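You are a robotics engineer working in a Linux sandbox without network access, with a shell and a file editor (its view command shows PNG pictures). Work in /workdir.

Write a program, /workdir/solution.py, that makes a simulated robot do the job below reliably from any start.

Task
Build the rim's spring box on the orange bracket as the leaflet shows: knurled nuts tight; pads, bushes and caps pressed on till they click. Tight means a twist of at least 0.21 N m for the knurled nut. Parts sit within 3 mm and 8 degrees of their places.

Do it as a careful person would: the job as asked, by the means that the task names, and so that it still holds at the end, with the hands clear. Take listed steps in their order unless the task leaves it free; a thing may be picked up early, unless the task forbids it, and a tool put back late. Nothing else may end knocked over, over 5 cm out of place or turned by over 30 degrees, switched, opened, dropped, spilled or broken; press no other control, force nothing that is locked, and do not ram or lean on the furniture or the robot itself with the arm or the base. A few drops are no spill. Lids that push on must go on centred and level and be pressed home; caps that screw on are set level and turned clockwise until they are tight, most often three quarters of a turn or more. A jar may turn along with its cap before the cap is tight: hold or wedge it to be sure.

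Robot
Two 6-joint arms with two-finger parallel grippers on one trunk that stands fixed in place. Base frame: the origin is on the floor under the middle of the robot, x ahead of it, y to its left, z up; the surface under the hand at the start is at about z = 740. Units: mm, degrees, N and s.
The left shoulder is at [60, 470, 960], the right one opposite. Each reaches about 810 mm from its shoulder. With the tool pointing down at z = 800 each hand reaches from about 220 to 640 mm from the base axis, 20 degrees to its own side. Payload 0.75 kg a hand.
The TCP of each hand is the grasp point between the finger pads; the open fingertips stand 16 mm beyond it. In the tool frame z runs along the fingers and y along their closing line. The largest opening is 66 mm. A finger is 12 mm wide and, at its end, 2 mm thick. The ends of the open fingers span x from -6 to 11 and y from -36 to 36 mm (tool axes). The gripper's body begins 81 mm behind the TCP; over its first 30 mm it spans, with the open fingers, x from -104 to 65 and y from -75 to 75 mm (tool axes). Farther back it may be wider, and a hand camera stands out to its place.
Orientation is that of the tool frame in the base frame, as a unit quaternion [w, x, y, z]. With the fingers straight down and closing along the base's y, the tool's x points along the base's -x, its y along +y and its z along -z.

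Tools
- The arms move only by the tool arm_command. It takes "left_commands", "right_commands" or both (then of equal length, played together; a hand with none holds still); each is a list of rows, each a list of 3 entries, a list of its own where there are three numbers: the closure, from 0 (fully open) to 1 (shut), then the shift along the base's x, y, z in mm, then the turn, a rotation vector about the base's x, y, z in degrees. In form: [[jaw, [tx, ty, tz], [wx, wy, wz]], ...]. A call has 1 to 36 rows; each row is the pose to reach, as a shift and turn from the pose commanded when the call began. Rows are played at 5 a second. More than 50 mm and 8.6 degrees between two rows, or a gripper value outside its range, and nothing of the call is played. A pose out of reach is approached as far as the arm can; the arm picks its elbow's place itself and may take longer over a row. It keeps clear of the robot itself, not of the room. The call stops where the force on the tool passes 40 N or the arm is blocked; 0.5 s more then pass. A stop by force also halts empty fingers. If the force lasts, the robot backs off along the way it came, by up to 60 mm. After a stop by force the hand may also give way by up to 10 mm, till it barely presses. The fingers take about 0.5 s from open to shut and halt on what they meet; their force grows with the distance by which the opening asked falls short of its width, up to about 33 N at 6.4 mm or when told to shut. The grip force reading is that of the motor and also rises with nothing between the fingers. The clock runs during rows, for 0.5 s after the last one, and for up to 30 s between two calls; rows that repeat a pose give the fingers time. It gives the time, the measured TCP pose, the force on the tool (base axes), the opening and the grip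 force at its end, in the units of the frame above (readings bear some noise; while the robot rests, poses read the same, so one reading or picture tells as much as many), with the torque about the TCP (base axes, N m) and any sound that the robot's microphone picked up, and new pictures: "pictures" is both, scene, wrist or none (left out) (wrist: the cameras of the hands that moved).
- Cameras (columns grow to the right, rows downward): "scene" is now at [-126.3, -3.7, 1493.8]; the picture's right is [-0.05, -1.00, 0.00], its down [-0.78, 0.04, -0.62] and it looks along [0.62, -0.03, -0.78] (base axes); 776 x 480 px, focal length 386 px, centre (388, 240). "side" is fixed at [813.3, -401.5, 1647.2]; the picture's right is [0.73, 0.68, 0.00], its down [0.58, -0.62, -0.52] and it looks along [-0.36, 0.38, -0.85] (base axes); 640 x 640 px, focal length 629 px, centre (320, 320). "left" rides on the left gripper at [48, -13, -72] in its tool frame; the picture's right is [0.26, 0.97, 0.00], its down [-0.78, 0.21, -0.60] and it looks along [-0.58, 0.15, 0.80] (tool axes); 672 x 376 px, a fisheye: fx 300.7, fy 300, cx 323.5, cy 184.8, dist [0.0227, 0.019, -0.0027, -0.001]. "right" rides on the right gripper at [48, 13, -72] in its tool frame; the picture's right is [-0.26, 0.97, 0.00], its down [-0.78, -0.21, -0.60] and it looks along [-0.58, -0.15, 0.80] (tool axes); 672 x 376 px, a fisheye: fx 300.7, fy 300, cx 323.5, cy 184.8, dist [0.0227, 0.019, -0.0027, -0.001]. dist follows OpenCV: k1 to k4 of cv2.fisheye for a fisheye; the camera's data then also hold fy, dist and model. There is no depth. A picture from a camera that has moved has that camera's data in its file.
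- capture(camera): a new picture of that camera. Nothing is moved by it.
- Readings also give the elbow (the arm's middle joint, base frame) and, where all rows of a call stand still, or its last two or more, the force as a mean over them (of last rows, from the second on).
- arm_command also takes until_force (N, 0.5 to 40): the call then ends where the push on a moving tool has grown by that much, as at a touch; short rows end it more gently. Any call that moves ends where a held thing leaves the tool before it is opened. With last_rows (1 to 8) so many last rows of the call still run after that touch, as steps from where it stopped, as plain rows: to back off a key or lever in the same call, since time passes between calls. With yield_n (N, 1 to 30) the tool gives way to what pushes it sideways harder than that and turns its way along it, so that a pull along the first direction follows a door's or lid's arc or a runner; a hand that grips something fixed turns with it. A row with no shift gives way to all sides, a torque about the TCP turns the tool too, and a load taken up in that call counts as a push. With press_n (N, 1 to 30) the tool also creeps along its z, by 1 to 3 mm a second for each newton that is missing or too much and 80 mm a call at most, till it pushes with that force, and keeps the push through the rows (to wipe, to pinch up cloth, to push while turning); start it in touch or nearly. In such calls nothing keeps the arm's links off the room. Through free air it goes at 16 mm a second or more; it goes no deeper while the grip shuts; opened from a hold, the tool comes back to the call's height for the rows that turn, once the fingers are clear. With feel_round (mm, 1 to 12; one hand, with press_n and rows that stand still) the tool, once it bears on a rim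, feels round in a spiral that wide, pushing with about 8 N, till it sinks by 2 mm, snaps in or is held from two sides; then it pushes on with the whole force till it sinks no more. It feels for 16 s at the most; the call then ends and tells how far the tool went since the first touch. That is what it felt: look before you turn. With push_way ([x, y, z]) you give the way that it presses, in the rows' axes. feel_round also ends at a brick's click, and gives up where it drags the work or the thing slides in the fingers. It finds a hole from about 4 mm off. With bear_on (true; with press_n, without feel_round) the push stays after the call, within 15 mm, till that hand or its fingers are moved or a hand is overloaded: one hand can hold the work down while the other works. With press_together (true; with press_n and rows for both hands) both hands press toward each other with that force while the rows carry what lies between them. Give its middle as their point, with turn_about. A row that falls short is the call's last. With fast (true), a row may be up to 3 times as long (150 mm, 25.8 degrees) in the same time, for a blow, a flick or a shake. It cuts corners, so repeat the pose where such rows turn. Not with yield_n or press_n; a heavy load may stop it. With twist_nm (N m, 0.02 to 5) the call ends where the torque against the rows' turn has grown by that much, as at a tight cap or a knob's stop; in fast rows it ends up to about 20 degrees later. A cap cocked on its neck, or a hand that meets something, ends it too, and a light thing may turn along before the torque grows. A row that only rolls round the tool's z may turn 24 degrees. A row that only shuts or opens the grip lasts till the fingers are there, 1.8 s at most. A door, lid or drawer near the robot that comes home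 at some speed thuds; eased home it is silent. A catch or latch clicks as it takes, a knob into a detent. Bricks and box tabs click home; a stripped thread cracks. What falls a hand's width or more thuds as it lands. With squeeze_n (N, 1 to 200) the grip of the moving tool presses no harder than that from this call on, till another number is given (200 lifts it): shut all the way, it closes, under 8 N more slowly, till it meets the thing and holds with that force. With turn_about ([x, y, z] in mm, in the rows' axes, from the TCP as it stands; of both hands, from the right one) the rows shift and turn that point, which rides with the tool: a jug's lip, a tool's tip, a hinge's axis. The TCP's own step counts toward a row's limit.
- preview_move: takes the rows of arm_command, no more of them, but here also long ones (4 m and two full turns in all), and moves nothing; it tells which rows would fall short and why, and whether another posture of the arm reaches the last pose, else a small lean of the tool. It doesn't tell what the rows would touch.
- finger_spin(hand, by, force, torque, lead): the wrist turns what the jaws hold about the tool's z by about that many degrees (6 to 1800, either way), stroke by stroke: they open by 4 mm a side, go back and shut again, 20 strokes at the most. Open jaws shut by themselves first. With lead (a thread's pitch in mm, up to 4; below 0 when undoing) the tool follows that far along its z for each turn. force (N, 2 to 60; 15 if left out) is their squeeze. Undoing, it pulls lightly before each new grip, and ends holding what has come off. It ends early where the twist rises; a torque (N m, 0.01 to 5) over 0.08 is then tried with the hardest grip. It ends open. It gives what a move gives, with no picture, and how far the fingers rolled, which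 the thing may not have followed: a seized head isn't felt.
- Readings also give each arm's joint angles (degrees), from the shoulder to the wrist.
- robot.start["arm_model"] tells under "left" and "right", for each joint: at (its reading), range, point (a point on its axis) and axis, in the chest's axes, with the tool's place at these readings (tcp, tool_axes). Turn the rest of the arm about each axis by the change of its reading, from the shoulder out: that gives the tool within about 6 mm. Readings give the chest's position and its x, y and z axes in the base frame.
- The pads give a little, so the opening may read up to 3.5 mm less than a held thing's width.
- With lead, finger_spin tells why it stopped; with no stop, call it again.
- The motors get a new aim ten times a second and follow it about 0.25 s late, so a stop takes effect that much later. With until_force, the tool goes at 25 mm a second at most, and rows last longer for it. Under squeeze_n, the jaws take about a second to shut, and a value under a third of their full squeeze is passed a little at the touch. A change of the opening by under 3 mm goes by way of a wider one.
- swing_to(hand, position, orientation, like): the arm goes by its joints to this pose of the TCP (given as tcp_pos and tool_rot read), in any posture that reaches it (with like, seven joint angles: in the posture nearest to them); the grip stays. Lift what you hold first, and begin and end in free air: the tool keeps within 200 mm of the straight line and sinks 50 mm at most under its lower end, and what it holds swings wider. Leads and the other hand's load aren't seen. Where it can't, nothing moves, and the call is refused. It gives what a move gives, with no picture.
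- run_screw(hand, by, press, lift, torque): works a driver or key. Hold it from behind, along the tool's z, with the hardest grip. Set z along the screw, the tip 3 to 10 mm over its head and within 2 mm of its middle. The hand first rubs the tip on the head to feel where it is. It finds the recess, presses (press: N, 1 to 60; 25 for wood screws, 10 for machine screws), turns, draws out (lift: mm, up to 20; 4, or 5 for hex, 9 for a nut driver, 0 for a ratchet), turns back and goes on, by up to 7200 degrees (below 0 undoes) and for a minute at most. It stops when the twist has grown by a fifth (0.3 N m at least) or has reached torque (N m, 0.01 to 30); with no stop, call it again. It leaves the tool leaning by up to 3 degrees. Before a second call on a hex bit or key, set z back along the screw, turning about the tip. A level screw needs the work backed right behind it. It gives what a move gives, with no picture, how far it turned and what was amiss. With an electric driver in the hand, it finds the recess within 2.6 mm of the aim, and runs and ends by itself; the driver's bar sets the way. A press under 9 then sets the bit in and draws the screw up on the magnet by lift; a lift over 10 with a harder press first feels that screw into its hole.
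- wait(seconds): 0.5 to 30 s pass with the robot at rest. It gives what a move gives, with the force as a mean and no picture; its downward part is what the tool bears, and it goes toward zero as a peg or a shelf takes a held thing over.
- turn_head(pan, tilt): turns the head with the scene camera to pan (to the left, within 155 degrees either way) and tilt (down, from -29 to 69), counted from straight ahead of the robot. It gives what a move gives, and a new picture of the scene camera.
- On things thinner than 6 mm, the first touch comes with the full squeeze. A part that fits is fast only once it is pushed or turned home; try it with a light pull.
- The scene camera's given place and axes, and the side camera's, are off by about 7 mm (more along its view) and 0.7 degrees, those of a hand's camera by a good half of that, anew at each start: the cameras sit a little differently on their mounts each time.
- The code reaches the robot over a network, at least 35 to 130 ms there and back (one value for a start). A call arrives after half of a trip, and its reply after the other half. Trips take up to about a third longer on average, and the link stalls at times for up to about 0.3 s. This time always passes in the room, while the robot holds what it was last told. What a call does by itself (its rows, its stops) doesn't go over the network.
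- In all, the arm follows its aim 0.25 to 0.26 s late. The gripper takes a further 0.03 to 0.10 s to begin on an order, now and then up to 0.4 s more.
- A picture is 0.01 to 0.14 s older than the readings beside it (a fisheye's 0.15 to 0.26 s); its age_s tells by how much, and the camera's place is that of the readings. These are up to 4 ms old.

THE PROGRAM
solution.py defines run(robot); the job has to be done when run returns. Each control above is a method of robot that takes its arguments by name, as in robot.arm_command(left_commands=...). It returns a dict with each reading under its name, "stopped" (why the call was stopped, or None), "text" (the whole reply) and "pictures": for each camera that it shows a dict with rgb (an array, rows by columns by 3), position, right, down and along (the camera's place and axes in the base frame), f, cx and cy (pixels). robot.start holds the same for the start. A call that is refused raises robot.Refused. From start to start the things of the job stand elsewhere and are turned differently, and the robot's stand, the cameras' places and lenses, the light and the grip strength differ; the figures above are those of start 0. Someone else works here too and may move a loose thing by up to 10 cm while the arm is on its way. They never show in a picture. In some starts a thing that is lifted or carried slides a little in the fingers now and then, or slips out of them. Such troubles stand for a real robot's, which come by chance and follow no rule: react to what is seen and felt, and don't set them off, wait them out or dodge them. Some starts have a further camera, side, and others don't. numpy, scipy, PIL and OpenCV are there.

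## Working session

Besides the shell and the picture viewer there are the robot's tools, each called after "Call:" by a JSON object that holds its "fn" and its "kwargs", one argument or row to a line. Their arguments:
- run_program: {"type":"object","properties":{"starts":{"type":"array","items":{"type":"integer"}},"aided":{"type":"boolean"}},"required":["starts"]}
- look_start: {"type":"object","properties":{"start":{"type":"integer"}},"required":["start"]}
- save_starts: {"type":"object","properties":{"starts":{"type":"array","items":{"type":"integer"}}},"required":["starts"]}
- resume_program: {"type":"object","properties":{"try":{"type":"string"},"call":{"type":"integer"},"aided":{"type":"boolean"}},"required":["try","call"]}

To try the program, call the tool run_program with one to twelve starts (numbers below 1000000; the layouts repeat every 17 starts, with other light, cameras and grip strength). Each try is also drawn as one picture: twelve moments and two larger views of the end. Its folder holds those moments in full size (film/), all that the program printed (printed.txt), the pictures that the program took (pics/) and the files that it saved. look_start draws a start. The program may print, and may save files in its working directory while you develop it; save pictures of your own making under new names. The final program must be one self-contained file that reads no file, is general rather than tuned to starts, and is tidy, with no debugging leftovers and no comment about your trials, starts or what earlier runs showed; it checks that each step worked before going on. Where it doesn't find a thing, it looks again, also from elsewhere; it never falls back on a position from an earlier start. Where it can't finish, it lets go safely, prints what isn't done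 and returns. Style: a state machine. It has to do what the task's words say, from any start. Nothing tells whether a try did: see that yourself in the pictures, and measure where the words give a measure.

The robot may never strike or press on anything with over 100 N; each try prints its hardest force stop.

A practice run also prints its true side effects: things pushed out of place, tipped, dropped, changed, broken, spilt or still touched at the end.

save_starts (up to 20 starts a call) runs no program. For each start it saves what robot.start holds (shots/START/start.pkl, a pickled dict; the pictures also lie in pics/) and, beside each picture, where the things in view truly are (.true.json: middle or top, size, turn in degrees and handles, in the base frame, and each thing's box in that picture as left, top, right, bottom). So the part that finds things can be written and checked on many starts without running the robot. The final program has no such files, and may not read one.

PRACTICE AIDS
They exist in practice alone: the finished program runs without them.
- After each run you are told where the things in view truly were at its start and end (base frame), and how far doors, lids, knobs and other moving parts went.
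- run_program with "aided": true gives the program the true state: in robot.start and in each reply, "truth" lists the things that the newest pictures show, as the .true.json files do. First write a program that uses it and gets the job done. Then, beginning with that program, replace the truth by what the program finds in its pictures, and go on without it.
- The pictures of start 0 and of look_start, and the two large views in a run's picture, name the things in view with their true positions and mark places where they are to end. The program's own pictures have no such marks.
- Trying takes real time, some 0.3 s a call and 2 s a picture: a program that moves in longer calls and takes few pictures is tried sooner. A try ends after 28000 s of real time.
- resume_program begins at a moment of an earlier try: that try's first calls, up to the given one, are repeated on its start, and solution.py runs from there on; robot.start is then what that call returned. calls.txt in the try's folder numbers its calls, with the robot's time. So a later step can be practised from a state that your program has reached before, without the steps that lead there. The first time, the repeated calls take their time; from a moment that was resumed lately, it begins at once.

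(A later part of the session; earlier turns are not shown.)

```bash
cd /workdir && cat src/head.txt src/a_geometry.py src/b_vision.py
```

```text
"""Builds the rim's spring box on the orange bracket, in the leaflet's order.

The head finds the bracket, the rocker, the trays and the rack. The bracket is slid to where both
hands reach it. Each part is then found, taken, lined up and fitted under the eye of the hand's
camera, by fitting the kit's shapes to the edges in the picture, and is checked before the next one.
A part that is moved or slips is searched for and taken again. Assembly is the state machine.
"""
import re
from collections import namedtuple
from enum import Enum
from functools import lru_cache

import cv2
import numpy as np
from scipy.linalg import block_diag
from scipy.spatial import ConvexHull
from scipy.spatial.transform import Rotation
import sys; sys.path.insert(0, '/workdir/dev')  #dev
from hooks import log, keep, LINK, TRUTH, ckpt, restore, said, truth  #dev

# ----------------------------------------------------------------------------
# Frames (4 x 4 matrices, mm and degrees)
# ----------------------------------------------------------------------------

UP = np.array([0.0, 0.0, 1.0])


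def rot(x=0.0, y=0.0, z=0.0):
    """Rotation matrix of a rotation vector."""
    return Rotation.from_rotvec([x, y, z], degrees=True).as_matrix()


def rotvec(R):
    return Rotation.from_matrix(R).as_rotvec(degrees=True)


def frame(p=(0, 0, 0), R=None):
    T = np.eye(4)
    T[:3, 3] = p
    if R is not None:
        T[:3, :3] = R
    return T


def inv(T):
    return frame(-T[:3, :3].T @ T[:3, 3], T[:3, :3].T)


def carry(T, points):
    """Points given in frame T, expressed in its parent."""
    return np.asarray(points, float) @ T[:3, :3].T + T[:3, 3]


def shifted(T, d):
    """T moved along its parent's axes."""
    return frame(T[:3, 3] + d, T[:3, :3])


def twist(v):
    """Frame of a shift v[:3] and a turn v[3:]."""
    return frame(v[:3], rot(*v[3:]))


def untwist(T):
    return np.r_[T[:3, 3], rotvec(T[:3, :3])]


def offset_of(goal, T):
    """The shift and turn, in the parent's axes, that take T to goal."""
    return np.r_[goal[:3, 3] - T[:3, 3], rotvec(goal[:3, :3] @ T[:3, :3].T)]


def between(a, b, share):
    step = offset_of(b, a) * share
    return frame(a[:3, 3] + step[:3], rot(*step[3:]) @ a[:3, :3])


def heading(T):
    return np.degrees(np.arctan2(T[1, 0], T[0, 0]))


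def wrap(angle):
    return (angle + 180.0) % 360.0 - 180.0


def unit(v):
    v = np.asarray(v, float)
    return v / np.maximum(np.linalg.norm(v, axis=-1, keepdims=True), 1e-9)


def length(v):
    return float(np.linalg.norm(v))


# ----------------------------------------------------------------------------
# Solids. outline() gives rows of: point, tangent, outward direction, is-silhouette
# ----------------------------------------------------------------------------

def outline_rows(points, tangent, outward, silhouette):
    n = len(points)
    return np.c_[points, np.broadcast_to(tangent, (n, 3)), np.broadcast_to(outward, (n, 3)),
                 np.broadcast_to(silhouette, n)]


def spaced(size, step):
    """Fractions that divide a length evenly, its ends left out."""
    n = max(1, int(size / step))
    return (np.arange(n) + 0.5) / n


class Hull:
    """Convex solid round some points."""

    def __init__(self, paint, points):
        self.paint = paint
        self.pose = np.eye(4)
        self.corners = points = np.asarray(points, float)
        hull = ConvexHull(points)
        self.planes = np.unique(hull.equations.round(6), axis=0)
        self.edges = []
        for i, others in enumerate(hull.neighbors):
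            for j in others[others > i]:
                n1, n2 = hull.equations[i, :3], hull.equations[j, :3]
                if n1 @ n2 < 0.999:
                    a, b = points[np.intersect1d(hull.simplices[i], hull.simplices[j])]
                    self.edges.append((a, b, n1, n2))

    def entry(self, eye, rays):
        slope = rays @ self.planes[:, :3].T
        slope[np.abs(slope) < 1e-9] = 1e-9
        t = -(self.planes[:, :3] @ eye + self.planes[:, 3]) / slope
        near = np.where(slope < 0, t, -np.inf).max(1)
        far = np.where(slope > 0, t, np.inf).min(1)
        return np.where((near < far) & (near > 0), near, np.inf)

    def distance(self, points):
        return (points @ self.planes[:, :3].T + self.planes[:, 3]).max(-1)

    def outline(self, eye, step):
        rows = [np.zeros((0, 10))]
        for a, b, n1, n2 in self.edges:
            front1, front2 = n1 @ (eye - a) > 0, n2 @ (eye - a) > 0
            if front1 or front2:
                points = a + np.outer(spaced(length(b - a), step), b - a)
                rows.append(outline_rows(points, unit(b - a), unit(n1 + n2), front1 != front2))
        return np.vstack(rows)


class Round:
    """Cylinder along the z of its pose, from z0 to z1; one can look into its top within mouth."""

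    def __init__(self, paint, radius, z0, z1, pose=None, mouth=0.0, bevel=0.0):
        self.paint, self.radius, self.z0, self.z1 = paint, radius, z0, z1
        self.mouth, self.bevel = mouth, bevel
        self.pose = np.eye(4) if pose is None else pose
        self.corners = np.vstack([self.rim(radius) * radius + z * UP for z in (z0, z1)])

    def entry(self, eye, rays):
        a = np.maximum((rays[:, :2] ** 2).sum(1), 1e-12)
        b = rays[:, :2] @ eye[:2]
        square = b * b - a * (eye[:2] @ eye[:2] - self.radius ** 2)
        root = np.sqrt(np.maximum(square, 0))
        slope = np.where(np.abs(rays[:, 2]) < 1e-9, 1e-9, rays[:, 2])
        t0, t1 = (self.z0 - eye[2]) / slope, (self.z1 - eye[2]) / slope
        near = np.maximum((-b - root) / a, np.minimum(t0, t1))
        far = np.minimum((-b + root) / a, np.maximum(t0, t1))
        beside_mouth = np.linalg.norm(eye[:2] + near[:, None] * rays[:, :2], axis=1) >= self.mouth
        return np.where((square > 0) & (near < far) & (near > 0) & beside_mouth, near, np.inf)

    def distance(self, points):
        return np.maximum(np.linalg.norm(points[..., :2], axis=-1) - self.radius,
                          np.maximum(self.z0 - points[..., 2], points[..., 2] - self.z1))

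    def rim(self, step):
        angle = 2 * np.pi * spaced(max(2 * np.pi * self.radius, 16 * step), step)
        return np.c_[np.cos(angle), np.sin(angle), 0 * angle]

    def outline(self, eye, step):
        radial = self.rim(step)
        side_seen = radial @ eye > self.radius
        rows = []
        for z, way in ((self.z0, -1), (self.z1, 1)):
            face_seen = way * (eye[2] - z) > 0
            corner = unit(radial + way * UP)
            grazing = unit(abs(eye[2] - z) * radial + np.outer(np.abs(radial @ eye - self.radius), way * UP))
            normal = np.where((side_seen != face_seen)[:, None], grazing, corner)
            points = radial * self.radius + z * UP + self.bevel * (normal - np.sqrt(2) * corner)
            ring = outline_rows(points, np.cross(UP, radial), corner, side_seen != face_seen)
            rows.append(ring[side_seen | face_seen])
        distance = length(eye[:2])
        if distance > self.radius:
            heights = self.z0 + (self.z1 - self.z0) * spaced(self.z1 - self.z0, step)
            for way in (-1, 1):
                angle = np.arctan2(eye[1], eye[0]) + way * np.arccos(self.radius / distance)
                out = np.array([np.cos(angle), np.sin(angle), 0])
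                rows.append(outline_rows(out * self.radius + np.outer(heights, UP), UP, out, True))
        return np.vstack(rows)


class Hole(Round):
    """Mouth of a hole in a face that looks along the z of its pose."""

    def __init__(self, paint, radius, z, pose=None):
        super().__init__(paint, radius, z, z, pose)

    def entry(self, eye, rays):
        return np.full(len(rays), np.inf)

    def distance(self, points):
        return np.full(points.shape[:-1], np.inf)

    def outline(self, eye, step):
        radial = self.rim(step)
        rows = outline_rows(radial * self.radius + self.z0 * UP, np.cross(UP, radial), -radial,
                            radial @ eye > self.radius)
        return rows if eye[2] > self.z0 else rows[:0]


def box(paint, xs, ys, zs):
    return Hull(paint, [(x, y, z) for x in xs for y in ys for z in zs])


def placed(solids, T):
    """Copies of solids, moved by T."""
    copies = []
    for solid in solids:
        twin = object.__new__(type(solid))
        twin.__dict__.update(solid.__dict__, pose=T @ solid.pose)
        copies.append(twin)
    return copies


def first_hit(solids, eye, rays):
    """Distance to the first solid along each ray, and that solid's index."""
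    depth = []
    for solid in solids:
        back = inv(solid.pose)
        depth.append(solid.entry(carry(back, eye), rays @ back[:3, :3].T))
    return np.min(depth, 0), np.argmin(depth, 0)


def corners_of(solids):
    return np.vstack([carry(solid.pose, solid.corners) for solid in solids])


def bounds_of(solid):
    corners = carry(solid.pose, solid.corners)
    return corners.min(0), corners.max(0)


def clearance(solids, points):
    """Least distance from the solids to each set of points (the last but one axis)."""
    return np.min([s.distance(carry(inv(s.pose), points)).min(-1) for s in solids], 0)
from a_geometry import *  #dev

# ----------------------------------------------------------------------------
# Pictures
# ----------------------------------------------------------------------------

def ramp(value, low, high):
    return np.clip((value - low) / (high - low), 0, 1)


def grey_gains(rgb):
    """Channel gains that make the picture's prevailing grey neutral."""
    pixels = rgb[::3, ::3].reshape(-1, 3).astype(float)
    pixels = pixels[(pixels.mean(1) > 70) & (pixels.max(1) < 245)]
    tint = pixels / pixels.mean(1, keepdims=True)
    middle = np.median(tint, 0)
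    for width in (0.15, 0.08):
        middle = np.median(tint[np.abs(tint - middle).max(1) < width], 0)
    return 1 / middle


class Picture:
    """A picture with its lens and the camera's pose as the robot tells it."""

    def __init__(self, data, gains):
        self.data = data
        self.gains = gains  #dev
        self.rgb = cv2.GaussianBlur(data['rgb'].astype(np.float32), (0, 0), 0.7) * np.float32(gains)
        self.rgb *= np.clip(120 / max(np.percentile(self.rgb[::4, ::4].mean(2), 75), 1), 0.65, 1.4)
        self.height, self.width = self.rgb.shape[:2]
        axes = Rotation.from_matrix(np.c_[data['right'], data['down'], data['along']])
        self.told = frame(data['position'], axes.as_matrix())
        self.fisheye = data.get('model') == 'fisheye'
        self.focal = np.array([data['f'], data.get('fy', data['f'])])
        self.centre = np.array([data['cx'], data['cy']]) - 0.5
        self.maps = {}

    def project(self, points):
        """Pixels of points in the camera's frame."""
        points = np.asarray(points, float)
        if not self.fisheye:
            return points[..., :2] / np.maximum(points[..., 2:], 1e-3) * self.focal + self.centre
        aside = np.maximum(np.linalg.norm(points[..., :2], axis=-1, keepdims=True), 1e-9)
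        angle = np.minimum(np.arctan2(aside, points[..., 2:]), 1.5)
        bent = angle * np.polyval(np.r_[self.data['dist'][::-1], 1], angle ** 2)
        return points[..., :2] * (bent / aside) * self.focal + self.centre

    def shows(self, pixels, margin=3):
        inside = ((pixels > margin) & (pixels < np.array([self.width, self.height]) - 1 - margin)).all(-1)
        if self.fisheye:
            inside &= np.linalg.norm(pixels - self.centre, axis=-1) < 1.08 * self.focal[0]
        return inside

    def likeness(self, paint):
        """How much each pixel looks like a paint, from 0 to 1."""
        if paint not in self.maps:
            r, g, b = np.moveaxis(self.rgb, -1, 0)
            total = r + g + b + 20
            self.maps[paint] = np.float32(PAINTS[paint]((r - g) / total, (g - b) / total, total / 3))
        return self.maps[paint]


# Each paint as a function of warmth (red over green), yellowness (green over blue) and brightness.
PAINTS = {
    'orange': lambda w, y, v: ramp(w, 0.13, 0.25) * ramp(y, 0.0, 0.05),
    'red': lambda w, y, v: ramp(w, 0.18, 0.32) * ramp(y, 0.09, 0.04),
    'blue': lambda w, y, v: ramp(y, -0.05, -0.13),
    'wood': lambda w, y, v: ramp(y, 0.04, 0.10) * ramp(w, 0.22, 0.16) * ramp(w, 0.0, 0.04),
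    'brass': lambda w, y, v: ramp(y - w, 0.07, 0.14),
    'olive': lambda w, y, v: ramp(y, 0.05, 0.11) * ramp(w, 0.24, 0.15),
    'steel': lambda w, y, v: ramp(w + y, 0.14, 0.03) * ramp(v, 40, 70) * ramp(y, -0.14, -0.07),
    'white': lambda w, y, v: ramp(np.abs(w) + np.abs(y), 0.14, 0.05) * (0.7 * ramp(v, 35, 65) + 0.3 * ramp(v, 90, 170)),
    'black': lambda w, y, v: ramp(v, 90, 60) * ramp(np.abs(w) + np.abs(y), 0.22, 0.12),
    'finger': lambda w, y, v: ramp(v, 100, 55),
}
# These take on the colours round them, so their edges count whatever the colour.
SHINY = ('steel', 'brass', 'white')


def sample(image, pixels):
    pixels = np.float32(pixels)
    values = cv2.remap(image, pixels[..., 0], pixels[..., 1], cv2.INTER_LINEAR, borderMode=cv2.BORDER_REPLICATE)
    return values.reshape(pixels.shape[:-1] + image.shape[2:])


# ----------------------------------------------------------------------------
# Fitting a model's edges to a picture
# ----------------------------------------------------------------------------

class Edges:
    """The edge points of a model that a camera should see, with what hides them taken out."""

    def __init__(self, picture, solids, pose, hiders=(), step=2.0):
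        eye = inv(pose)[:3, 3]
        rows, paints, holes = [], [], []
        for solid in solids:
            part = solid.outline(carry(inv(solid.pose), eye), step)
            R = solid.pose[:3, :3]
            rows.append(np.c_[carry(solid.pose, part[:, :3]), part[:, 3:6] @ R.T, part[:, 6:9] @ R.T, part[:, 9]])
            paints += [solid.paint] * len(part)
            holes += [isinstance(solid, Hole) and solid.paint in SHINY] * len(part)
        rows, paints = np.vstack(rows), np.array(paints)
        everything = list(solids) + placed(hiders, inv(pose))
        sight = rows[:, :3] - eye
        distance = np.linalg.norm(sight, axis=1)
        across = unit(np.cross(rows[:, 3:6], sight))
        across *= np.sign((across * rows[:, 6:9]).sum(1) + 1e-9)[:, None]
        shown = first_hit(everything, eye, unit(sight))[0] > distance - 1.4
        shown &= picture.shows(picture.project(carry(pose, rows[:, :3])))
        depth, index = first_hit(everything, eye, unit(unit(sight) + 0.008 * across))
        behind = np.where(np.isfinite(depth), np.array([s.paint for s in everything])[index], '')
        shown &= (behind != 'finger') | ~np.isin(paints, ('black', 'finger'))
        self.points, self.tangents, self.across = rows[shown, :3], rows[shown, 3:6], across[shown]
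        self.paints, self.holes = paints[shown], np.array(holes)[shown]
        self.bold = (behind != paints)[shown] & (rows[shown, 9] > 0)

    def in_picture(self, picture, pose):
        """Pixel of each point, and the outward normal there."""
        pixels = picture.project(carry(pose, self.points))
        along = unit(picture.project(carry(pose, self.points + 0.1 * self.tangents)) - pixels)
        normals = np.c_[-along[:, 1], along[:, 0]]
        outward = picture.project(carry(pose, self.points + 0.1 * self.across)) - pixels
        return pixels, normals * np.sign((normals * outward).sum(1) + 1e-12)[:, None]

    def paint_along(self, picture, pixels):
        values = np.zeros(pixels.shape[:-1], np.float32)
        for paint in set(self.paints):
            mine = self.paints == paint
            values[mine] = sample(picture.likeness(paint), pixels[mine])
        return values

    def match(self, picture, pose, reach):
        """Look across each point for the picture's edge: its pixel, the normal and a weight."""
        pixels, normals = self.in_picture(picture, pose)
        offsets = np.arange(-reach - 2, reach + 3)
        line = pixels[:, None] + offsets[:, None] * normals[:, None]
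        aside = np.c_[normals[:, 1], -normals[:, 0]][:, None]
        colour = sum(sample(picture.rgb, line + k * aside) for k in (-1, 0, 1)) / 3
        paint = self.paint_along(picture, line)
        slope = np.linalg.norm(colour[:, 2:] - colour[:, :-2], axis=2)
        before, here, after = slope[:, :-2], slope[:, 1:-1], slope[:, 2:]
        inner, outer = paint[:, :-4], paint[:, 4:]
        vague = np.isin(self.paints, SHINY)[:, None] * (0.15 if reach <= 6 else 0.05)
        fitting = np.where(self.bold[:, None], np.maximum(inner - outer, 0) + 0.12 * inner + vague,
                           (0.4 * np.minimum(inner, outer) + vague) * (reach <= 4 + 2 * self.holes)[:, None])
        score = fitting * here / (here + 25) * ((here >= before) & (here > after) & (here > 5))
        score *= picture.shows(line[:, 2:-2], 1)
        best = np.argmax(score * np.exp(-0.5 * (offsets[2:-2] / reach) ** 2), 1)
        pick = np.arange(len(best)), best
        bend = np.minimum(before[pick] - 2 * here[pick] + after[pick], -1e-3)
        found = offsets[2:-2][best] + np.clip(0.5 * (before[pick] - after[pick]) / bend, -0.5, 0.5)
        return pixels + found[:, None] * normals, normals, score[pick] * (1 + 3 * self.holes)


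class Fit:
    """Pose of a model in the camera's frame, refined from a guess on the picture's edges.

    slack is the guess's uncertainty along and about the model's own axes. share tells how much of
    the outline was found again, cover how much of it has the right paint inside, and backing how
    many of all the edges were found, inner ones too, if there are enough of them to go by.
    """

    def __init__(self, picture, solids, guess, slack, hiders=(), reaches=(12, 7, 4, 3), step=2.0, start=None):
        self.pose = guess if start is None else start
        self.share = self.cover = self.backing = self.count = 0
        slack = np.maximum(np.asarray(slack, float), 1e-3)
        state = untwist(inv(guess) @ self.pose)
        for reach in reaches:
            edges = Edges(picture, solids, self.pose, hiders, step)
            if edges.bold.sum() < 8:
                return
            targets, normals, weights = edges.match(picture, self.pose, reach)

            def misses(v):
                return ((picture.project(carry(guess @ twist(v), edges.points)) - targets) * normals).sum(1)

            for width in (reach, reach / 2, reach / 3, reach / 4):
                miss = misses(state)
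                slopes = np.transpose([(misses(state + 0.01 * e) - miss) / 0.01 for e in np.eye(6)])
                trust = 0.5 * weights / (1 + (miss / max(width, 0.7)) ** 2) ** 2
                normal = slopes.T @ (trust[:, None] * slopes) + np.diag(slack ** -2)
                state -= np.linalg.solve(normal, slopes.T @ (trust * miss) + state / slack ** 2)
            self.pose = guess @ twist(state)
        agreed = (np.abs(misses(state)) < 1.5) & (weights > 0.04)
        self.count = int((agreed & edges.bold).sum())
        self.share, self.backing = self.count / edges.bold.sum(), agreed.mean() * (agreed.sum() >= 100)
        pixels, normals = edges.in_picture(picture, self.pose)
        self.cover = float(edges.paint_along(picture, pixels - 3.5 * normals)[edges.bold].mean())


def best_guess(picture, solids, guess, moves, hiders=(), step=4.0, gap=3.0):
    """Of some moves of a model (in its own frame), the one whose outline best parts paint from ground."""
    edges = Edges(picture, solids, guess, hiders, step)
    if edges.bold.sum() < 8:
        return guess, 0.0
    _, normals = edges.in_picture(picture, guess)
    poses = guess @ np.asarray(moves)
    points = np.einsum('mij,nj->nmi', poses[:, :3, :3], edges.points) + poses[:, :3, 3]
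    pixels = picture.project(points)
    contrast = sum(edges.paint_along(picture, pixels - k * gap * normals[:, None])
                   - edges.paint_along(picture, pixels + k * gap * normals[:, None]) for k in (1, 2)) / 2
    step = np.linalg.norm(sample(picture.rgb, pixels - gap * normals[:, None])
                          - sample(picture.rgb, pixels + gap * normals[:, None]), axis=-1)
    contrast += 0.6 * np.isin(edges.paints, SHINY)[:, None] * step / (step + 25)
    scores = (contrast * picture.shows(pixels))[edges.bold].mean(0)
    return poses[np.argmax(scores)], float(scores.max())


def evidence(picture, solids, pose, hiders):
    """By how many mm a model's edges that show in the picture, inner ones too, exceed those that do not."""
    edges = Edges(picture, solids, pose, hiders, 1.0)
    if not len(edges.points):
        return 0.0
    pixels, normals = edges.in_picture(picture, pose)
    colour = sample(picture.rgb, pixels[:, None] + np.arange(-2, 3)[:, None] * normals[:, None])
    slope = np.linalg.norm(colour[:, 2:] - colour[:, :-2], axis=2).max(1)
    return float(((slope - 12) / (slope + 12)).sum())
```

```bash
cd /workdir && cat src/c_kit.py src/d_arm.py
```

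```text
from b_vision import *  #dev

# ----------------------------------------------------------------------------
# The robot's shape
# ----------------------------------------------------------------------------

TABLE_Z = 740.0
SHOULDERS = {'left': np.array([60.0, 470.0, 960.0]), 'right': np.array([60.0, -470.0, 960.0])}
ARM_LENGTH = 606.0
HAND_LENGTH = 199.7
FULL_OPENING = 66.0
TIP = np.array([4.3, 0.0, 16.0])
TIP_ON_AXIS = np.array([0.0, 0.0, 16.0])
TIP_CORNER = np.array([-0.7, 0.0, 16.0])
ROOM = [box('table', (170, 1200), (-900, 900), (TABLE_Z - 50, TABLE_Z)),
        box('table', (-200, 192), (-700, 700), (TABLE_Z, TABLE_Z + 84))]
HAND_BULK = box('finger', (-120, 90), (-100, 100), (-300, 40))


def finger_corners(gap):
    """Corners of each finger's wedge and of its root, in the tool's frame."""
    wedge = ([(x, out, 16) for x in (-0.7, 9.3) for out in (0, 1.7)]
             + [(x, out, -32) for x in (-18, 18.8) for out in (0, 18)])
    root = [(x, out, z) for x in (-20, 20) for out, z in ((0, -32), (26, -32), (38, -44), (38, -70), (0, -70))]
    return [np.array([(x, side * (gap / 2 + 0.1 + 0.1 * (16 - z) + out), z) for x, out, z in piece])
            for piece in (wedge, root) for side in (1, -1)]


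def fingers(gap):
    """The two wedges, then the two roots."""
    return [Hull('finger', corners) for corners in finger_corners(gap)]


@lru_cache
def gripper_points(side, gap):
    """Points all over the gripper, to check what it would touch."""
    def lattice(*spans):
        axes = [np.linspace(a, b, 2 + int((b - a) / 9)) for a, b in spans]
        return np.stack(np.meshgrid(*axes), -1).reshape(-1, 3)

    lens = -14 if side == 'left' else 14
    points = [lattice((-30, 30), (-75, 75), (-81, -81)), lattice((-104, -30), (-23, 23), (-81, -81)),
              lattice((38, 66), (lens - 13, lens + 13), (-80, -67))]
    for corners in finger_corners(gap):
        first, second = np.triu_indices(len(corners), 1)
        points += [corners] + [corners[first] * t + corners[second] * (1 - t) for t in (0.25, 0.5, 0.75)]
    return np.vstack(points)


def pointing(roll, lean=0.0):
    """Tool axes: fingers down, leaning the way that the camera looks, then turned about the vertical."""
    return rot(z=roll) @ rot(y=180 - lean)


def tool_at(place, R, point=TIP):
    """The tool's pose that has one of its points, by default the middle of the fingertips, at a place."""
    return frame(np.asarray(place, float) - R @ point, R)


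def stretch(side, T):
    """Distance from the shoulder to the wrist."""
    return length(T[:3, 3] - HAND_LENGTH * T[:3, 2] - SHOULDERS[side])


def outward(side, point):
    """Heading from the shoulder to a point."""
    away = np.asarray(point)[:2] - SHOULDERS[side][:2]
    return np.degrees(np.arctan2(away[1], away[0]))


# ----------------------------------------------------------------------------
# The kit's shapes. Each thing's frame has x away from the robot, y to the left and z up,
# with its origin under its middle; the rocker shares the bracket's x and y.
# ----------------------------------------------------------------------------

STUD_TOP = 108.0
STUDS = [(22.0, 28.0), (22.0, -28.0)]
PEGS = [(58.0, 30.0), (58.0, -30.0)]
CORNER_HOLES = [(45.0, 74.0), (45.0, -74.0)]
HINGE = np.array([-50.0, 0.0, 31.6])
ROCKER_SEAT = 20.0
CUP_RIM = 5.5
FIN = np.array([-14.7, 0.0, 12.0])
TO_LEFT, TO_RIGHT = rot(x=-90), rot(x=90)
LABEL = box('white', (-63.5, -37), (-89, -57), (0, 4))


def bracket_solids():
    solids = [box('orange', (-78, 78), (-92, 92), (0, 4)), box('orange', (-53.2, -47.2), (-50, 50), (4, 20))]
    for side, way in ((1, TO_LEFT), (-1, TO_RIGHT)):
        solids += [box('orange', (-70, -30.2), (50 * side, 54 * side), (4, 47.2)),
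                   Hole('orange', 5.7, 54, frame(HINGE, way)), Hole('orange', 5.7, -50, frame(HINGE, way))]
    solids += [Hole('orange', 7.1, 4, frame((x, y, 0))) for x, y in CORNER_HOLES]
    solids += [Round('steel', 4.8, 6, STUD_TOP - 0.8, frame((x, y, 0))) for x, y in STUDS]
    return solids + [Round('steel', 3.4, 4, 11.6, frame((x, y, 0))) for x, y in PEGS]


def rocker_solids():
    axis = HINGE - ROCKER_SEAT * UP
    return ([box('orange', (-59.5, 70), (-48, 48), (0, 4)), box('orange', (-16.7, -12.7), (-30, 30), (4, 28)),
             Round('orange', 9, -48, 48, frame(axis, TO_LEFT))]
            + [Hole('orange', 6, 48, frame(axis, way)) for way in (TO_LEFT, TO_RIGHT)]
            + [Hole('orange', 5.8, 4, frame((x, y, 0))) for x, y in STUDS])


SITE_SHAPES = {
    'bracket': bracket_solids(),
    'rocker': [],
    'table': [],
    'right tray': [box('wood', (-76.7, 76.7), (-104, 104), (0, 12)), box('wood', (-5, 4), (2, 99), (12, 20))],
    'left tray': [box('wood', (-51.7, 51.7), (-104, 104), (0, 12))],
    'rack': [box('wood', (-20, 20), (-86, 146), (0, 12)), box('wood', (-12, 12), (113, 127), (12, 24.5))]
            + [box('wood', (-13, 13), (y - 4, y + 4), (12, 27)) for y in (-29.5, 40.3)],
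}


class Kind:
    """A sort of part: its shape, its places on a tray, and the ways to hold it.

    Round parts lie along their own z. A hold is the tool's pose in the part's frame, and comes
    with a cost; width is what the fingers close on. A twin looks the same from both ends, a closed
    part has no hole in its upper end, and face is what shows of a part that sits on a stud.
    """

    def __init__(self, solids, width, holds, tray, slots, twin=False, closed=False, face=None):
        self.solids, self.width, self.holds = solids, width, holds
        self.tray, self.slots, self.twin, self.closed, self.face = tray, slots, twin, closed, face or solids
        self.paint = solids[0].paint
        self.is_round = isinstance(solids[0], Round)
        self.turns = np.array([frame(R=rot(z=turn)) for turn in range(0, 360 if self.is_round else 1, 6)])
        corners = corners_of(solids)
        self.radius, self.height = np.linalg.norm(corners[:, :2], axis=1).max(), corners[:, 2].max()

    def rests(self, step):
        """The ways that it can come to rest over the origin of a level face: standing, then lying."""
        long, flat = self.height > 6 * self.radius, self.height < self.radius / 2
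        standing = [frame(), frame(self.height * UP, rot(x=180))][:0 if long else 1 if self.twin else 2]
        lying = frame((0, 0, self.radius - 2 * long), rot(y=90 + 1.8 * long)) @ frame(-self.height / 2 * UP)
        turns = range(90, 270 if self.twin else 450, step)
        return standing + [frame(R=rot(z=turn)) @ lying for turn in turns if not flat]

    def tumbling_holds(self):
        """Holds round its middle from every side, 15 degrees apart."""
        return [tool_at(self.height / 2 * UP, pointing(0, lean), TIP - 3.5 * UP) for lean in range(0, 360, 15)]


def from_above(height, cost=0.0):
    """Holds of a standing part, with the fingertips so high over its lower end."""
    return [(tool_at((0, 0, height), pointing(0, lean)), cost + 0.1 * lean) for lean in range(0, 41, 5)]


def upright(x, ys, z=12.0):
    return [frame((x, y, z)) for y in ys]


def chamfered(paint, radius, height, drop):
    """A cylinder whose top edge is cut off."""
    return [Round(paint, radius, 0, height - drop), Round(paint, radius - 2, height - 0.1, height)]


def bore(paint, radius):
    """The mouth of a hole in a part's lower end."""
    return Hole(paint, radius, 0, frame(R=rot(x=180)))


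FIN_HOLDS = [(tool_at(FIN, rot(y=-cant) @ pointing(-90), TIP_ON_AXIS), 1.8 * cant)
             for cant in range(0, 31, 2)]
PIN_SHANK_HOLDS = [(tool_at((5, 0, 60), rot(y=90 - lean)), 0.1 * lean) for lean in (0, 10, 20)]
CAP_END_HOLDS = [(tool_at((0, -1, 8.5), rot(x=90 + askew)), 0.6 * abs(askew))
                 for askew in (0, 6, -6, 12, -12, 18, -18, 24, -24)]
CAP_SIDE_HOLDS = [(tool_at((-4, 0, 11), rot(y=-90 - 28)), 0)]

KINDS = {
    'bush': Kind([Round('white', 6.8, 0, 4), Round('white', 12, 4, 14, bevel=1.0),
                  Hole('white', 4.8, 14), bore('white', 4.8)],
                 24, from_above(8), 'left tray', upright(-26, (-75, -25))),
    'pad': Kind(chamfered('black', 11, 16, 3) + [bore('black', 3.8)],
                22, from_above(8), 'left tray', upright(-26, (25, 75)), closed=True),
    'rocker': Kind(rocker_solids(), 4, FIN_HOLDS, 'rocker', [frame()]),
    'pin': Kind([Round('steel', 9, 0, 10.5, bevel=0.8), Round('steel', 5, 10.5, 135.5, bevel=1.2)],
                10, PIN_SHANK_HOLDS, 'rack', [frame((0, -68, 30), TO_LEFT)]),
    'pin cap': Kind(chamfered('blue', 9, 17, 2) + [bore('blue', 5.4)],
                    18, CAP_SIDE_HOLDS, 'rack', [frame((0, 111.5, 30), TO_LEFT)], closed=True),
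    'cup': Kind([Round('black', 16, 0, 9.7, mouth=14), Hole('black', 14.2, 9.7),
                 Hole('black', 6, 2.5), bore('black', 6)],
                32, from_above(3), 'left tray', upright(26, (-25, 25))),
    'spring': Kind([Round('black', 12.4, 0, 41.5)],
                   25, from_above(20), 'right tray', upright(53.3, (75, 25)), twin=True),
    'keeper': Kind([Round('brass', 8, 0, 5), Round('brass', 13.5, 5, 13, bevel=2.0),
                    Hole('brass', 5.3, 13), bore('brass', 5.3)],
                   28, from_above(5), 'right tray', upright(53.3, (-25, -75)),
                   face=[Round('olive', 13.8, 11, 13, bevel=1.0), Hole('olive', 5.3, 13)]),
    'washer': Kind([Round('steel', 11.8, 0, 2), Hole('steel', 5.3, 2)],
                   24, from_above(-2.5) + from_above(0.5, 45)[:4], 'right tray', upright(-0.5, (75, 25), 20.0), twin=True),
    'nut': Kind([Round('steel', 13.8, 0, 12, bevel=0.6), Hole('steel', 5.2, 12), bore('steel', 5.2)],
                28, from_above(4), 'right tray', upright(-0.5, (-25, -75)), twin=True,
                face=[Round('steel', 13.6, 10.5, 12), Hole('steel', 5.2, 12)]),
    'thread cap': Kind(chamfered('red', 8, 15, 2) + [bore('red', 5.0)],
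                       16, from_above(5), 'right tray', upright(-52.3, (25, -25)), closed=True),
}
from c_kit import *  #dev

# ----------------------------------------------------------------------------
# Arms
# ----------------------------------------------------------------------------

FULL_STRETCH = 596.0
EASY_STRETCH = 585.0
CARRY_Z = TABLE_Z + STUD_TOP + 28
PARKING = {'left': (350.0, 350.0, 1000.0), 'right': (400.0, -350.0, 1000.0)}
# For each joint: by how many degrees its command must lead before it moves, by how many it
# may go in a row, and how soft it is beside the others.
DEAD_BAND = np.array([0.08, 0.95, 0.5, 0.2, 0.25, 0.1])
STRIDE = np.array([5.0, 5.0, 7.0, 9.0, 9.0, 9.0])
SOFTNESS = np.array([1.0, 1.0, 1.0, 3.0, 3.0, 3.0])
SHOULDER = np.array([0.0, 1.0, 0.0, 0.0, 0.0, 0.0])
WRIST = np.array([0.0, 0.0, 0.0, 1.0, 1.0, 1.0])
ROLL = np.array([0.0, 0.0, 0.0, 0.0, 0.0, 1.0])


class Trouble(Exception):
    """A step did not work out."""


class Link:
    """The robot, its latest readings, and whether it has heard a part click on and not pop off again."""

    def __init__(self, robot):
        self.robot = robot
        self.latest = robot.start
        self.clicked = False
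        LINK[0] = self; self.calls = 0  #dev

    def call(self, control, **arguments):
        self.calls += 1  #dev
        if self.latest['time'] > 2800: raise SystemExit('dev cap')  #dev
        try:
            reply = getattr(self.robot, control)(**arguments)
        except self.robot.Refused as refusal:
            raise Trouble(f'{control} was refused: {refusal}') from None
        if reply.get('truth'): TRUTH[0] = reply['truth']  #dev
        if 'time' in reply:
            self.latest = reply
        if said(reply).strip() and control != 'capture': log('SAID', said(reply))  #dev
        for sound in re.findall('snap|click|pop', str(reply.get('heard'))):
            self.clicked = sound != 'pop'
        return reply


class Chain:
    """An arm's six joints, from the model that the robot gives."""

    def __init__(self, model, chest):
        self.used = np.linalg.norm(model['axis'], axis=1) > 0.5
        self.zero = np.array(model['at'])[self.used]
        self.points = np.array(model['point'])[self.used] + chest
        self.axes = unit(model['axis'])[self.used]
        axes = Rotation.from_matrix(np.transpose(model['tool_axes']))
        self.tool = frame(np.add(model['tcp'], chest), axes.as_matrix())

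    def forward(self, angles, point=(0, 0, 0)):
        """The tool's pose, and how one of its points shifts and turns for a degree of each joint."""
        turns = Rotation.from_rotvec(self.axes * (angles - self.zero)[:, None], degrees=True).as_matrix()
        T, pivots, axes = np.eye(4), [], []
        for pivot, axis, R in zip(self.points, self.axes, turns):
            pivots.append(carry(T, pivot))
            axes.append(T[:3, :3] @ axis)
            T = T @ frame(pivot - R @ pivot, R)
        T = T @ self.tool
        return T, np.c_[np.radians(np.cross(axes, carry(T, point) - pivots)), axes].T

    def pose(self, angles):
        return self.forward(angles)[0]

    def solve(self, goal, angles):
        """Joint angles, near those given, that put the tool at goal."""
        for _ in range(30):
            T, slopes = self.forward(angles)
            step = np.linalg.solve(slopes.T @ slopes + 0.01 * np.eye(6), slopes.T @ offset_of(goal, T))
            angles = angles + step * min(1, 15 / max(np.abs(step).max(), 1e-9))
            if np.abs(step).max() < 0.003:
                break
        return np.r_[angles[:5], wrap(angles[5])]


class Arm:
    """One arm, steered joint by joint in the frame of its own readings.

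    Each joint's command leads its goal by the joint's dead band, in the way that it is to go,
    and by its sag, which is learnt from the moves through free air.
    """

    def __init__(self, link, side):
        self.link, self.side = link, side
        self.chain = Chain(link.latest['arm_model'][side], link.latest['chest position'])
        self.opening = FULL_OPENING
        self.load = None
        self.start_afresh()

    def start_afresh(self):
        """Take the measured pose for the commanded one, as the robot does after a stop."""
        self.command, self.sag = self.angles, np.zeros(6)

    def reading(self, name):
        return self.link.latest[f'{self.side}_{name}']

    @property
    def pose(self):
        w, x, y, z = self.reading('tool_rot')
        return frame(self.reading('tcp_pos'), Rotation.from_quat([x, y, z, w]).as_matrix())

    @property
    def angles(self):
        return self.chain.solve(self.pose, np.array(self.reading('joint angles'))[self.chain.used])

    @property
    def gap(self):
        return self.reading('finger_gap')

    @property
    def jaw(self):
        return float(np.clip(1 - self.opening / FULL_OPENING, 0, 1))

    @property
    def parked(self):
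        return length(self.pose[:3, 3] - PARKING[self.side]) < 30

    @property
    def holding(self):
        return self.load is not None and self.gap > max(self.load.kind.width - 4, 2)

    def within_reach(self, T, reach=FULL_STRETCH):
        """T, drawn in toward the shoulder if the arm is too short for it."""
        wrist = T[:3, 3] - HAND_LENGTH * T[:3, 2] - SHOULDERS[self.side]
        excess = length(wrist[:2]) - np.sqrt(max(reach ** 2 - wrist[2] ** 2, 0))
        return shifted(T, -max(excess, 0) * unit(wrist * [1, 1, 0]))

    def over(self, T):
        """An easy pose above T, in which the hand and its load pass over everything on the table."""
        tilt = rotvec(Rotation.align_vectors([-UP], [T[:3, 2]])[0].as_matrix())
        R = rot(*(unit(tilt) * max(length(tilt) - 28, 0))) @ T[:3, :3]
        points = [TIP, *(carry(self.load.pose, corners_of(self.load.kind.solids)) if self.load else [])]
        height = max(T[2, 3], CARRY_Z - (points @ R[2]).min())
        return self.within_reach(frame((*T[:2, 3], height), R), EASY_STRETCH - 5)

    def play(self, commands, **options):
        """Send a row for each set of joint commands, and more where they lie far apart."""
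        rows, last = [], self.command
        for command in commands:
            step = offset_of(self.chain.pose(command), self.chain.pose(last))
            count = int(max(length(step[:3]) / 46, length(step[3:]) / 8.2, *np.abs(command - last) / STRIDE)) + 1
            rows += list(np.linspace(last, command, count + 1)[1:])
            last = command
        while rows:
            count = 36 if np.ptp([row[5] for row in rows]) < 120 else 20
            batch, rows, start = rows[:count], rows[count:], self.chain.pose(self.command)
            steps = [offset_of(self.chain.pose(row), start).tolist() for row in batch]
            sent = {f'{self.side}_commands': [[self.jaw, step[:3], step[3:]] for step in steps]}
            reply = self.link.call('arm_command', **sent, **options)
            log('      play', len(batch), 'cmd', batch[-1], 'q', self.angles, 'sag', self.sag, round(stretch(self.side, self.pose)), self.reading('force'))  #dev
            self.command = batch[-1]
            if reply['stopped']:
                self.start_afresh()
                raise Trouble(f'the {self.side} arm was {reply["stopped"]}')
            if 'out of reach' in reply['text'] and np.abs(self.angles + self.sag - self.command).max() > 2.5:
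                self.start_afresh()
                raise Trouble(f'the {self.side} arm does not reach')

    def drive(self, path, learn):
        """Lead the joints through a list of angles; learn is the share of the miss put down to sag."""
        start = last = self.angles
        lead, commands, moved = self.command - start, [], np.zeros(6, bool)
        for angles in path:
            moving = np.abs(angles - last) > 0.004
            lead = np.where(moving, self.sag + DEAD_BAND * np.sign(angles - last), lead)
            commands.append(angles + lead)
            last, moved = angles, moved | moving
        taken_up = self.command + 0.85 * (commands[0] - path[0] + start - self.command)
        self.play([taken_up, taken_up + 0.3 * (commands[0] - taken_up), *commands, commands[-1]])
        if length(self.reading('force')) < 19:
            self.sag = np.clip(self.sag + learn * moved * np.clip(last - self.angles, -3, 3), -12, 12)

    def move(self, *stops, pace=36.0, learn=1.0):
        """Go along straight lines through some poses, by at most pace mm a row."""
        last, path = self.pose, [self.angles]
        for stop in stops:
            step = offset_of(stop, last)
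            count = int(max(length(step[:3]) / pace, length(step[3:]) / 7)) + 1
            for k in range(count):
                path.append(self.chain.solve(self.within_reach(between(last, stop, (k + 1) / count)), path[-1]))
            last = stop
        self.drive(path[1:], learn)

    def travel(self, goal):
        """Go up, over everything on the table, and come down on a pose."""
        first, last = self.over(self.pose), self.over(goal)
        halfway = self.chain.pose((self.angles + self.chain.solve(last, self.angles)) / 2)
        self.move(shifted(self.pose, (first - self.pose)[2, 3] / 2 * UP), first,
                  frame((first[:3, 3] + last[:3, 3]) / 2, halfway[:3, :3]),
                  last, shifted(goal, (last - goal)[2, 3] / 2 * UP), goal)

    def rise(self, height=40.0):
        self.move(shifted(self.pose, height * UP), pace=10)

    def park(self):
        if not self.parked:
            self.travel(frame(PARKING[self.side], pointing(0)))

    def trim(self, goal, point, way):
        """Correct the miss of a point of the tool across a way, with the wrist alone.

        The wrist swings back and comes again, since a small step would not break it loose.
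        """
        angles = self.angles
        miss = np.r_[carry(goal, point) - carry(self.pose, point), offset_of(goal, self.pose)[3:]]
        weights = block_diag(np.eye(3) - np.outer(way, way), 0.4 * np.eye(3))
        slopes = self.chain.forward(angles, point)[1] * WRIST
        target = angles + np.linalg.lstsq(weights @ slopes, weights @ miss, rcond=None)[0]
        command = target + self.sag + DEAD_BAND * WRIST
        self.play([command - 1.2 * WRIST, command, command])
        self.sag = self.sag + 0.5 * WRIST * (target - self.angles)

    def settle(self, goal, within, short, point=TIP, way=UP):
        """Bring a point of the tool to its goal, within so many mm across a way and short along it."""
        for attempt in range(9):
            miss = carry(self.pose, point) - carry(goal, point)
            across, along = length(np.cross(miss, way)), abs(miss @ way)
            tilt = length(offset_of(goal, self.pose)[3:])
            log('    settle', miss, round(across, 1), round(miss @ way, 1), 'tilt', round(tilt, 1))  #dev
            ease = 1 + 0.07 * attempt
            if miss @ way > short + 2 and self.reading('force') @ way > 11:
                raise Trouble(f'the {self.side} hand has come down on something')
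            if across > 6 or along > short * ease or tilt > 2.2 * ease:
                self.move(*[shifted(goal, 12 * way)] * bool(miss @ way < 10), goal, pace=5, learn=0.7)
            elif across > within * ease:
                self.trim(goal, point, way)
            else:
                return

    def arc(self, point):
        """The way that a point of the tool rises when the shoulder alone moves."""
        slope = self.chain.forward(self.angles, point)[1][:3] @ SHOULDER
        return unit(slope) * np.sign(slope[2])

    def dip(self, depth, point):
        """Lower a point of the tool by the shoulder alone, the surest way to go a few mm."""
        angles = self.angles
        change = -depth * SHOULDER / (self.chain.forward(angles, point)[1][2] @ SHOULDER)
        rest = angles + self.sag + DEAD_BAND * np.sign(change)
        self.play([rest + change * share for share in (-0.2, 0.33, 0.67, 1, 1)])

    def push(self, way, amount, point=TIP):
        """Push harder along a way, by so many mm of the arm's give; gives the force that way."""
        slopes = way @ self.chain.forward(self.angles, point)[1][:3]
        change = amount * SOFTNESS * slopes / (SOFTNESS * slopes @ slopes)
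        self.play([self.command + change * share for share in (0.33, 0.67, 1, 1)])
        return -way @ self.reading('force')

    def feel_round(self, way, force):
        """Push along a way and feel round in a spiral till the load sinks into its seat."""
        rows = {f'{self.side}_commands': [[1.0, [0, 0, 0], [0, 0, 0]]] * 3}
        self.link.call('arm_command', **rows, press_n=force, feel_round=4.5, push_way=way.tolist())
        self.start_afresh()

    def roll(self, angle, pace=21.0, **options):
        """Turn the last joint alone to an angle, by pace degrees a row; gives why it stopped, if it did."""
        while abs(angle - self.command[5]) > 0.01:
            turn = float(np.clip(angle - self.command[5], -min(160, 30 * pace), min(160, 30 * pace)))
            axis = self.chain.forward(self.command)[1][3:] @ ROLL
            shares = [*np.linspace(0, 1, int(abs(turn) / pace) + 2)[1:], 1]
            rows = [[self.jaw, [0, 0, 0], (axis * turn * share).tolist()] for share in shares]
            stopped = self.link.call('arm_command', **{f'{self.side}_commands': rows}, **options)['stopped']
            log('      roll', round(turn), 'q', self.angles, self.reading('torque'), self.reading('force'), self.gap)  #dev
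            if stopped:
                self.start_afresh()
                return stopped
            self.command = self.command + turn * ROLL
        return None

    def true_up(self):
        """Learn the true axis of the commanded pose, so that a roll leaves the other joints at rest.

        The wrist's joints show how the tool sways in a half turn through free air.
        """
        self.travel(self.within_reach(frame(self.pose[:3, 3] * [1, 1, 0] + (CARRY_Z + 30) * UP, pointing(0)), 500))
        back = self.command[5]
        for end in (90, -90, 90):
            self.roll(-end)
            angles, first = self.angles, self.chain.pose(self.command)
            self.roll(end)
            sway, second = (self.angles - angles)[3:5], self.chain.pose(self.command)
            slopes = np.linalg.inv(self.chain.forward(self.command)[1])[3:5, 3:] @ (second - first)[:3, :2]
            tilt = np.linalg.solve(slopes, sway)
            command = self.chain.solve(second @ frame(R=rot(*tilt)), self.command)
            self.sag, self.command = self.sag + command - self.command, command
            log('true up', sway, tilt.round(2).tolist(), self.sag)  #dev
            if length(sway) < 0.4:
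                break
        self.roll(back)

    def relax(self, share=1.0):
        """Stay where the arm is, and give up some share of what it pushes with."""
        self.play(list(np.linspace(self.command, self.command + share * (self.angles + self.sag - self.command), 4)[1:]))

    def jaws(self, opening, rows=3, **options):
        self.opening = opening
        self.play([self.command] * rows, **options)


class Hand(Arm):
    """An arm with its camera, what it holds, and what it knows of where things are."""

    def __init__(self, link, side):
        super().__init__(link, side)
        data = link.latest['pictures'][side]
        self.gains = grey_gains(data['rgb'])
        self.told_mount = inv(Picture(data, self.gains).told) @ self.pose
        self.mount = self.told_mount
        self.skew = np.eye(3)
        self.offset = np.zeros(3)
        self.bearings = {}

    def photograph(self):
        return Picture(self.link.call('capture', camera=self.side)['pictures'][self.side], self.gains)

    def fingers_in_view(self):
        return placed(fingers(self.gap), self.mount)

    def in_view(self):
        """The fingers and what they hold, in the camera's frame."""
        held = placed(self.load.kind.solids, self.mount @ self.load.pose) if self.load else []
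        return self.fingers_in_view() + held

    def calibrate(self):
        """Find how the camera really sits, from the outline of the open fingers against the table."""
        for roll in (0, 40, -80):
            if roll:
                self.roll(self.command[5] + roll)
            if self.find_fingers(self.photograph()):
                return

    def find_fingers(self, picture):
        shape = fingers(FULL_OPENING)
        moves = [frame((x, y, z)) for x in range(-12, 13, 2) for y in range(-10, 11, 2) for z in range(-14, 15, 2)]
        guess, _ = best_guess(picture, shape[:2], self.told_mount, moves, placed(shape[2:], self.told_mount))
        fit = Fit(picture, shape[:2], guess, (5, 5, 5, 0.35, 0.35, 0.35), placed(shape[2:], guess),
                  reaches=(8, 6, 4, 3), step=1.0)
        self.mount = fit.pose
        log(self.side, 'mount', untwist(inv(self.told_mount) @ fit.pose), round(fit.share, 2), keep('cal', picture, [(shape, fit.pose)]))  #dev
        return fit.share > 0.75


class Bearing:
    """How one hand's readings relate to a site: where it stands, and how the tool is skewed there."""

    def __init__(self, place, skew):
        self.place, self.skew, self.first = place, skew, None

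    @property
    def known(self):
        return self.first is not None

    def local(self, read):
        return inv(self.place) @ frame(read[:3, 3], self.skew @ read[:3, :3])

    def read(self, local):
        T = self.place @ local
        T[..., :3, :3] = self.skew.T @ T[..., :3, :3]
        return T

    def learn(self, read, local):
        """Take in that the tool is at local while it reads as read."""
        whole = local[:3, :3] @ read[:3, :3].T
        turn = heading(self.skew) - heading(whole)
        trusted = not self.known and abs(wrap(heading(self.place) + heading(whole))) < 11
        level = rot(z=heading(self.place) if trusted else turn)
        self.skew = level @ whole
        self.place = frame(read[:3, 3] - level @ local[:3, 3], level)
        self.first = self.first if self.known else self.place
```

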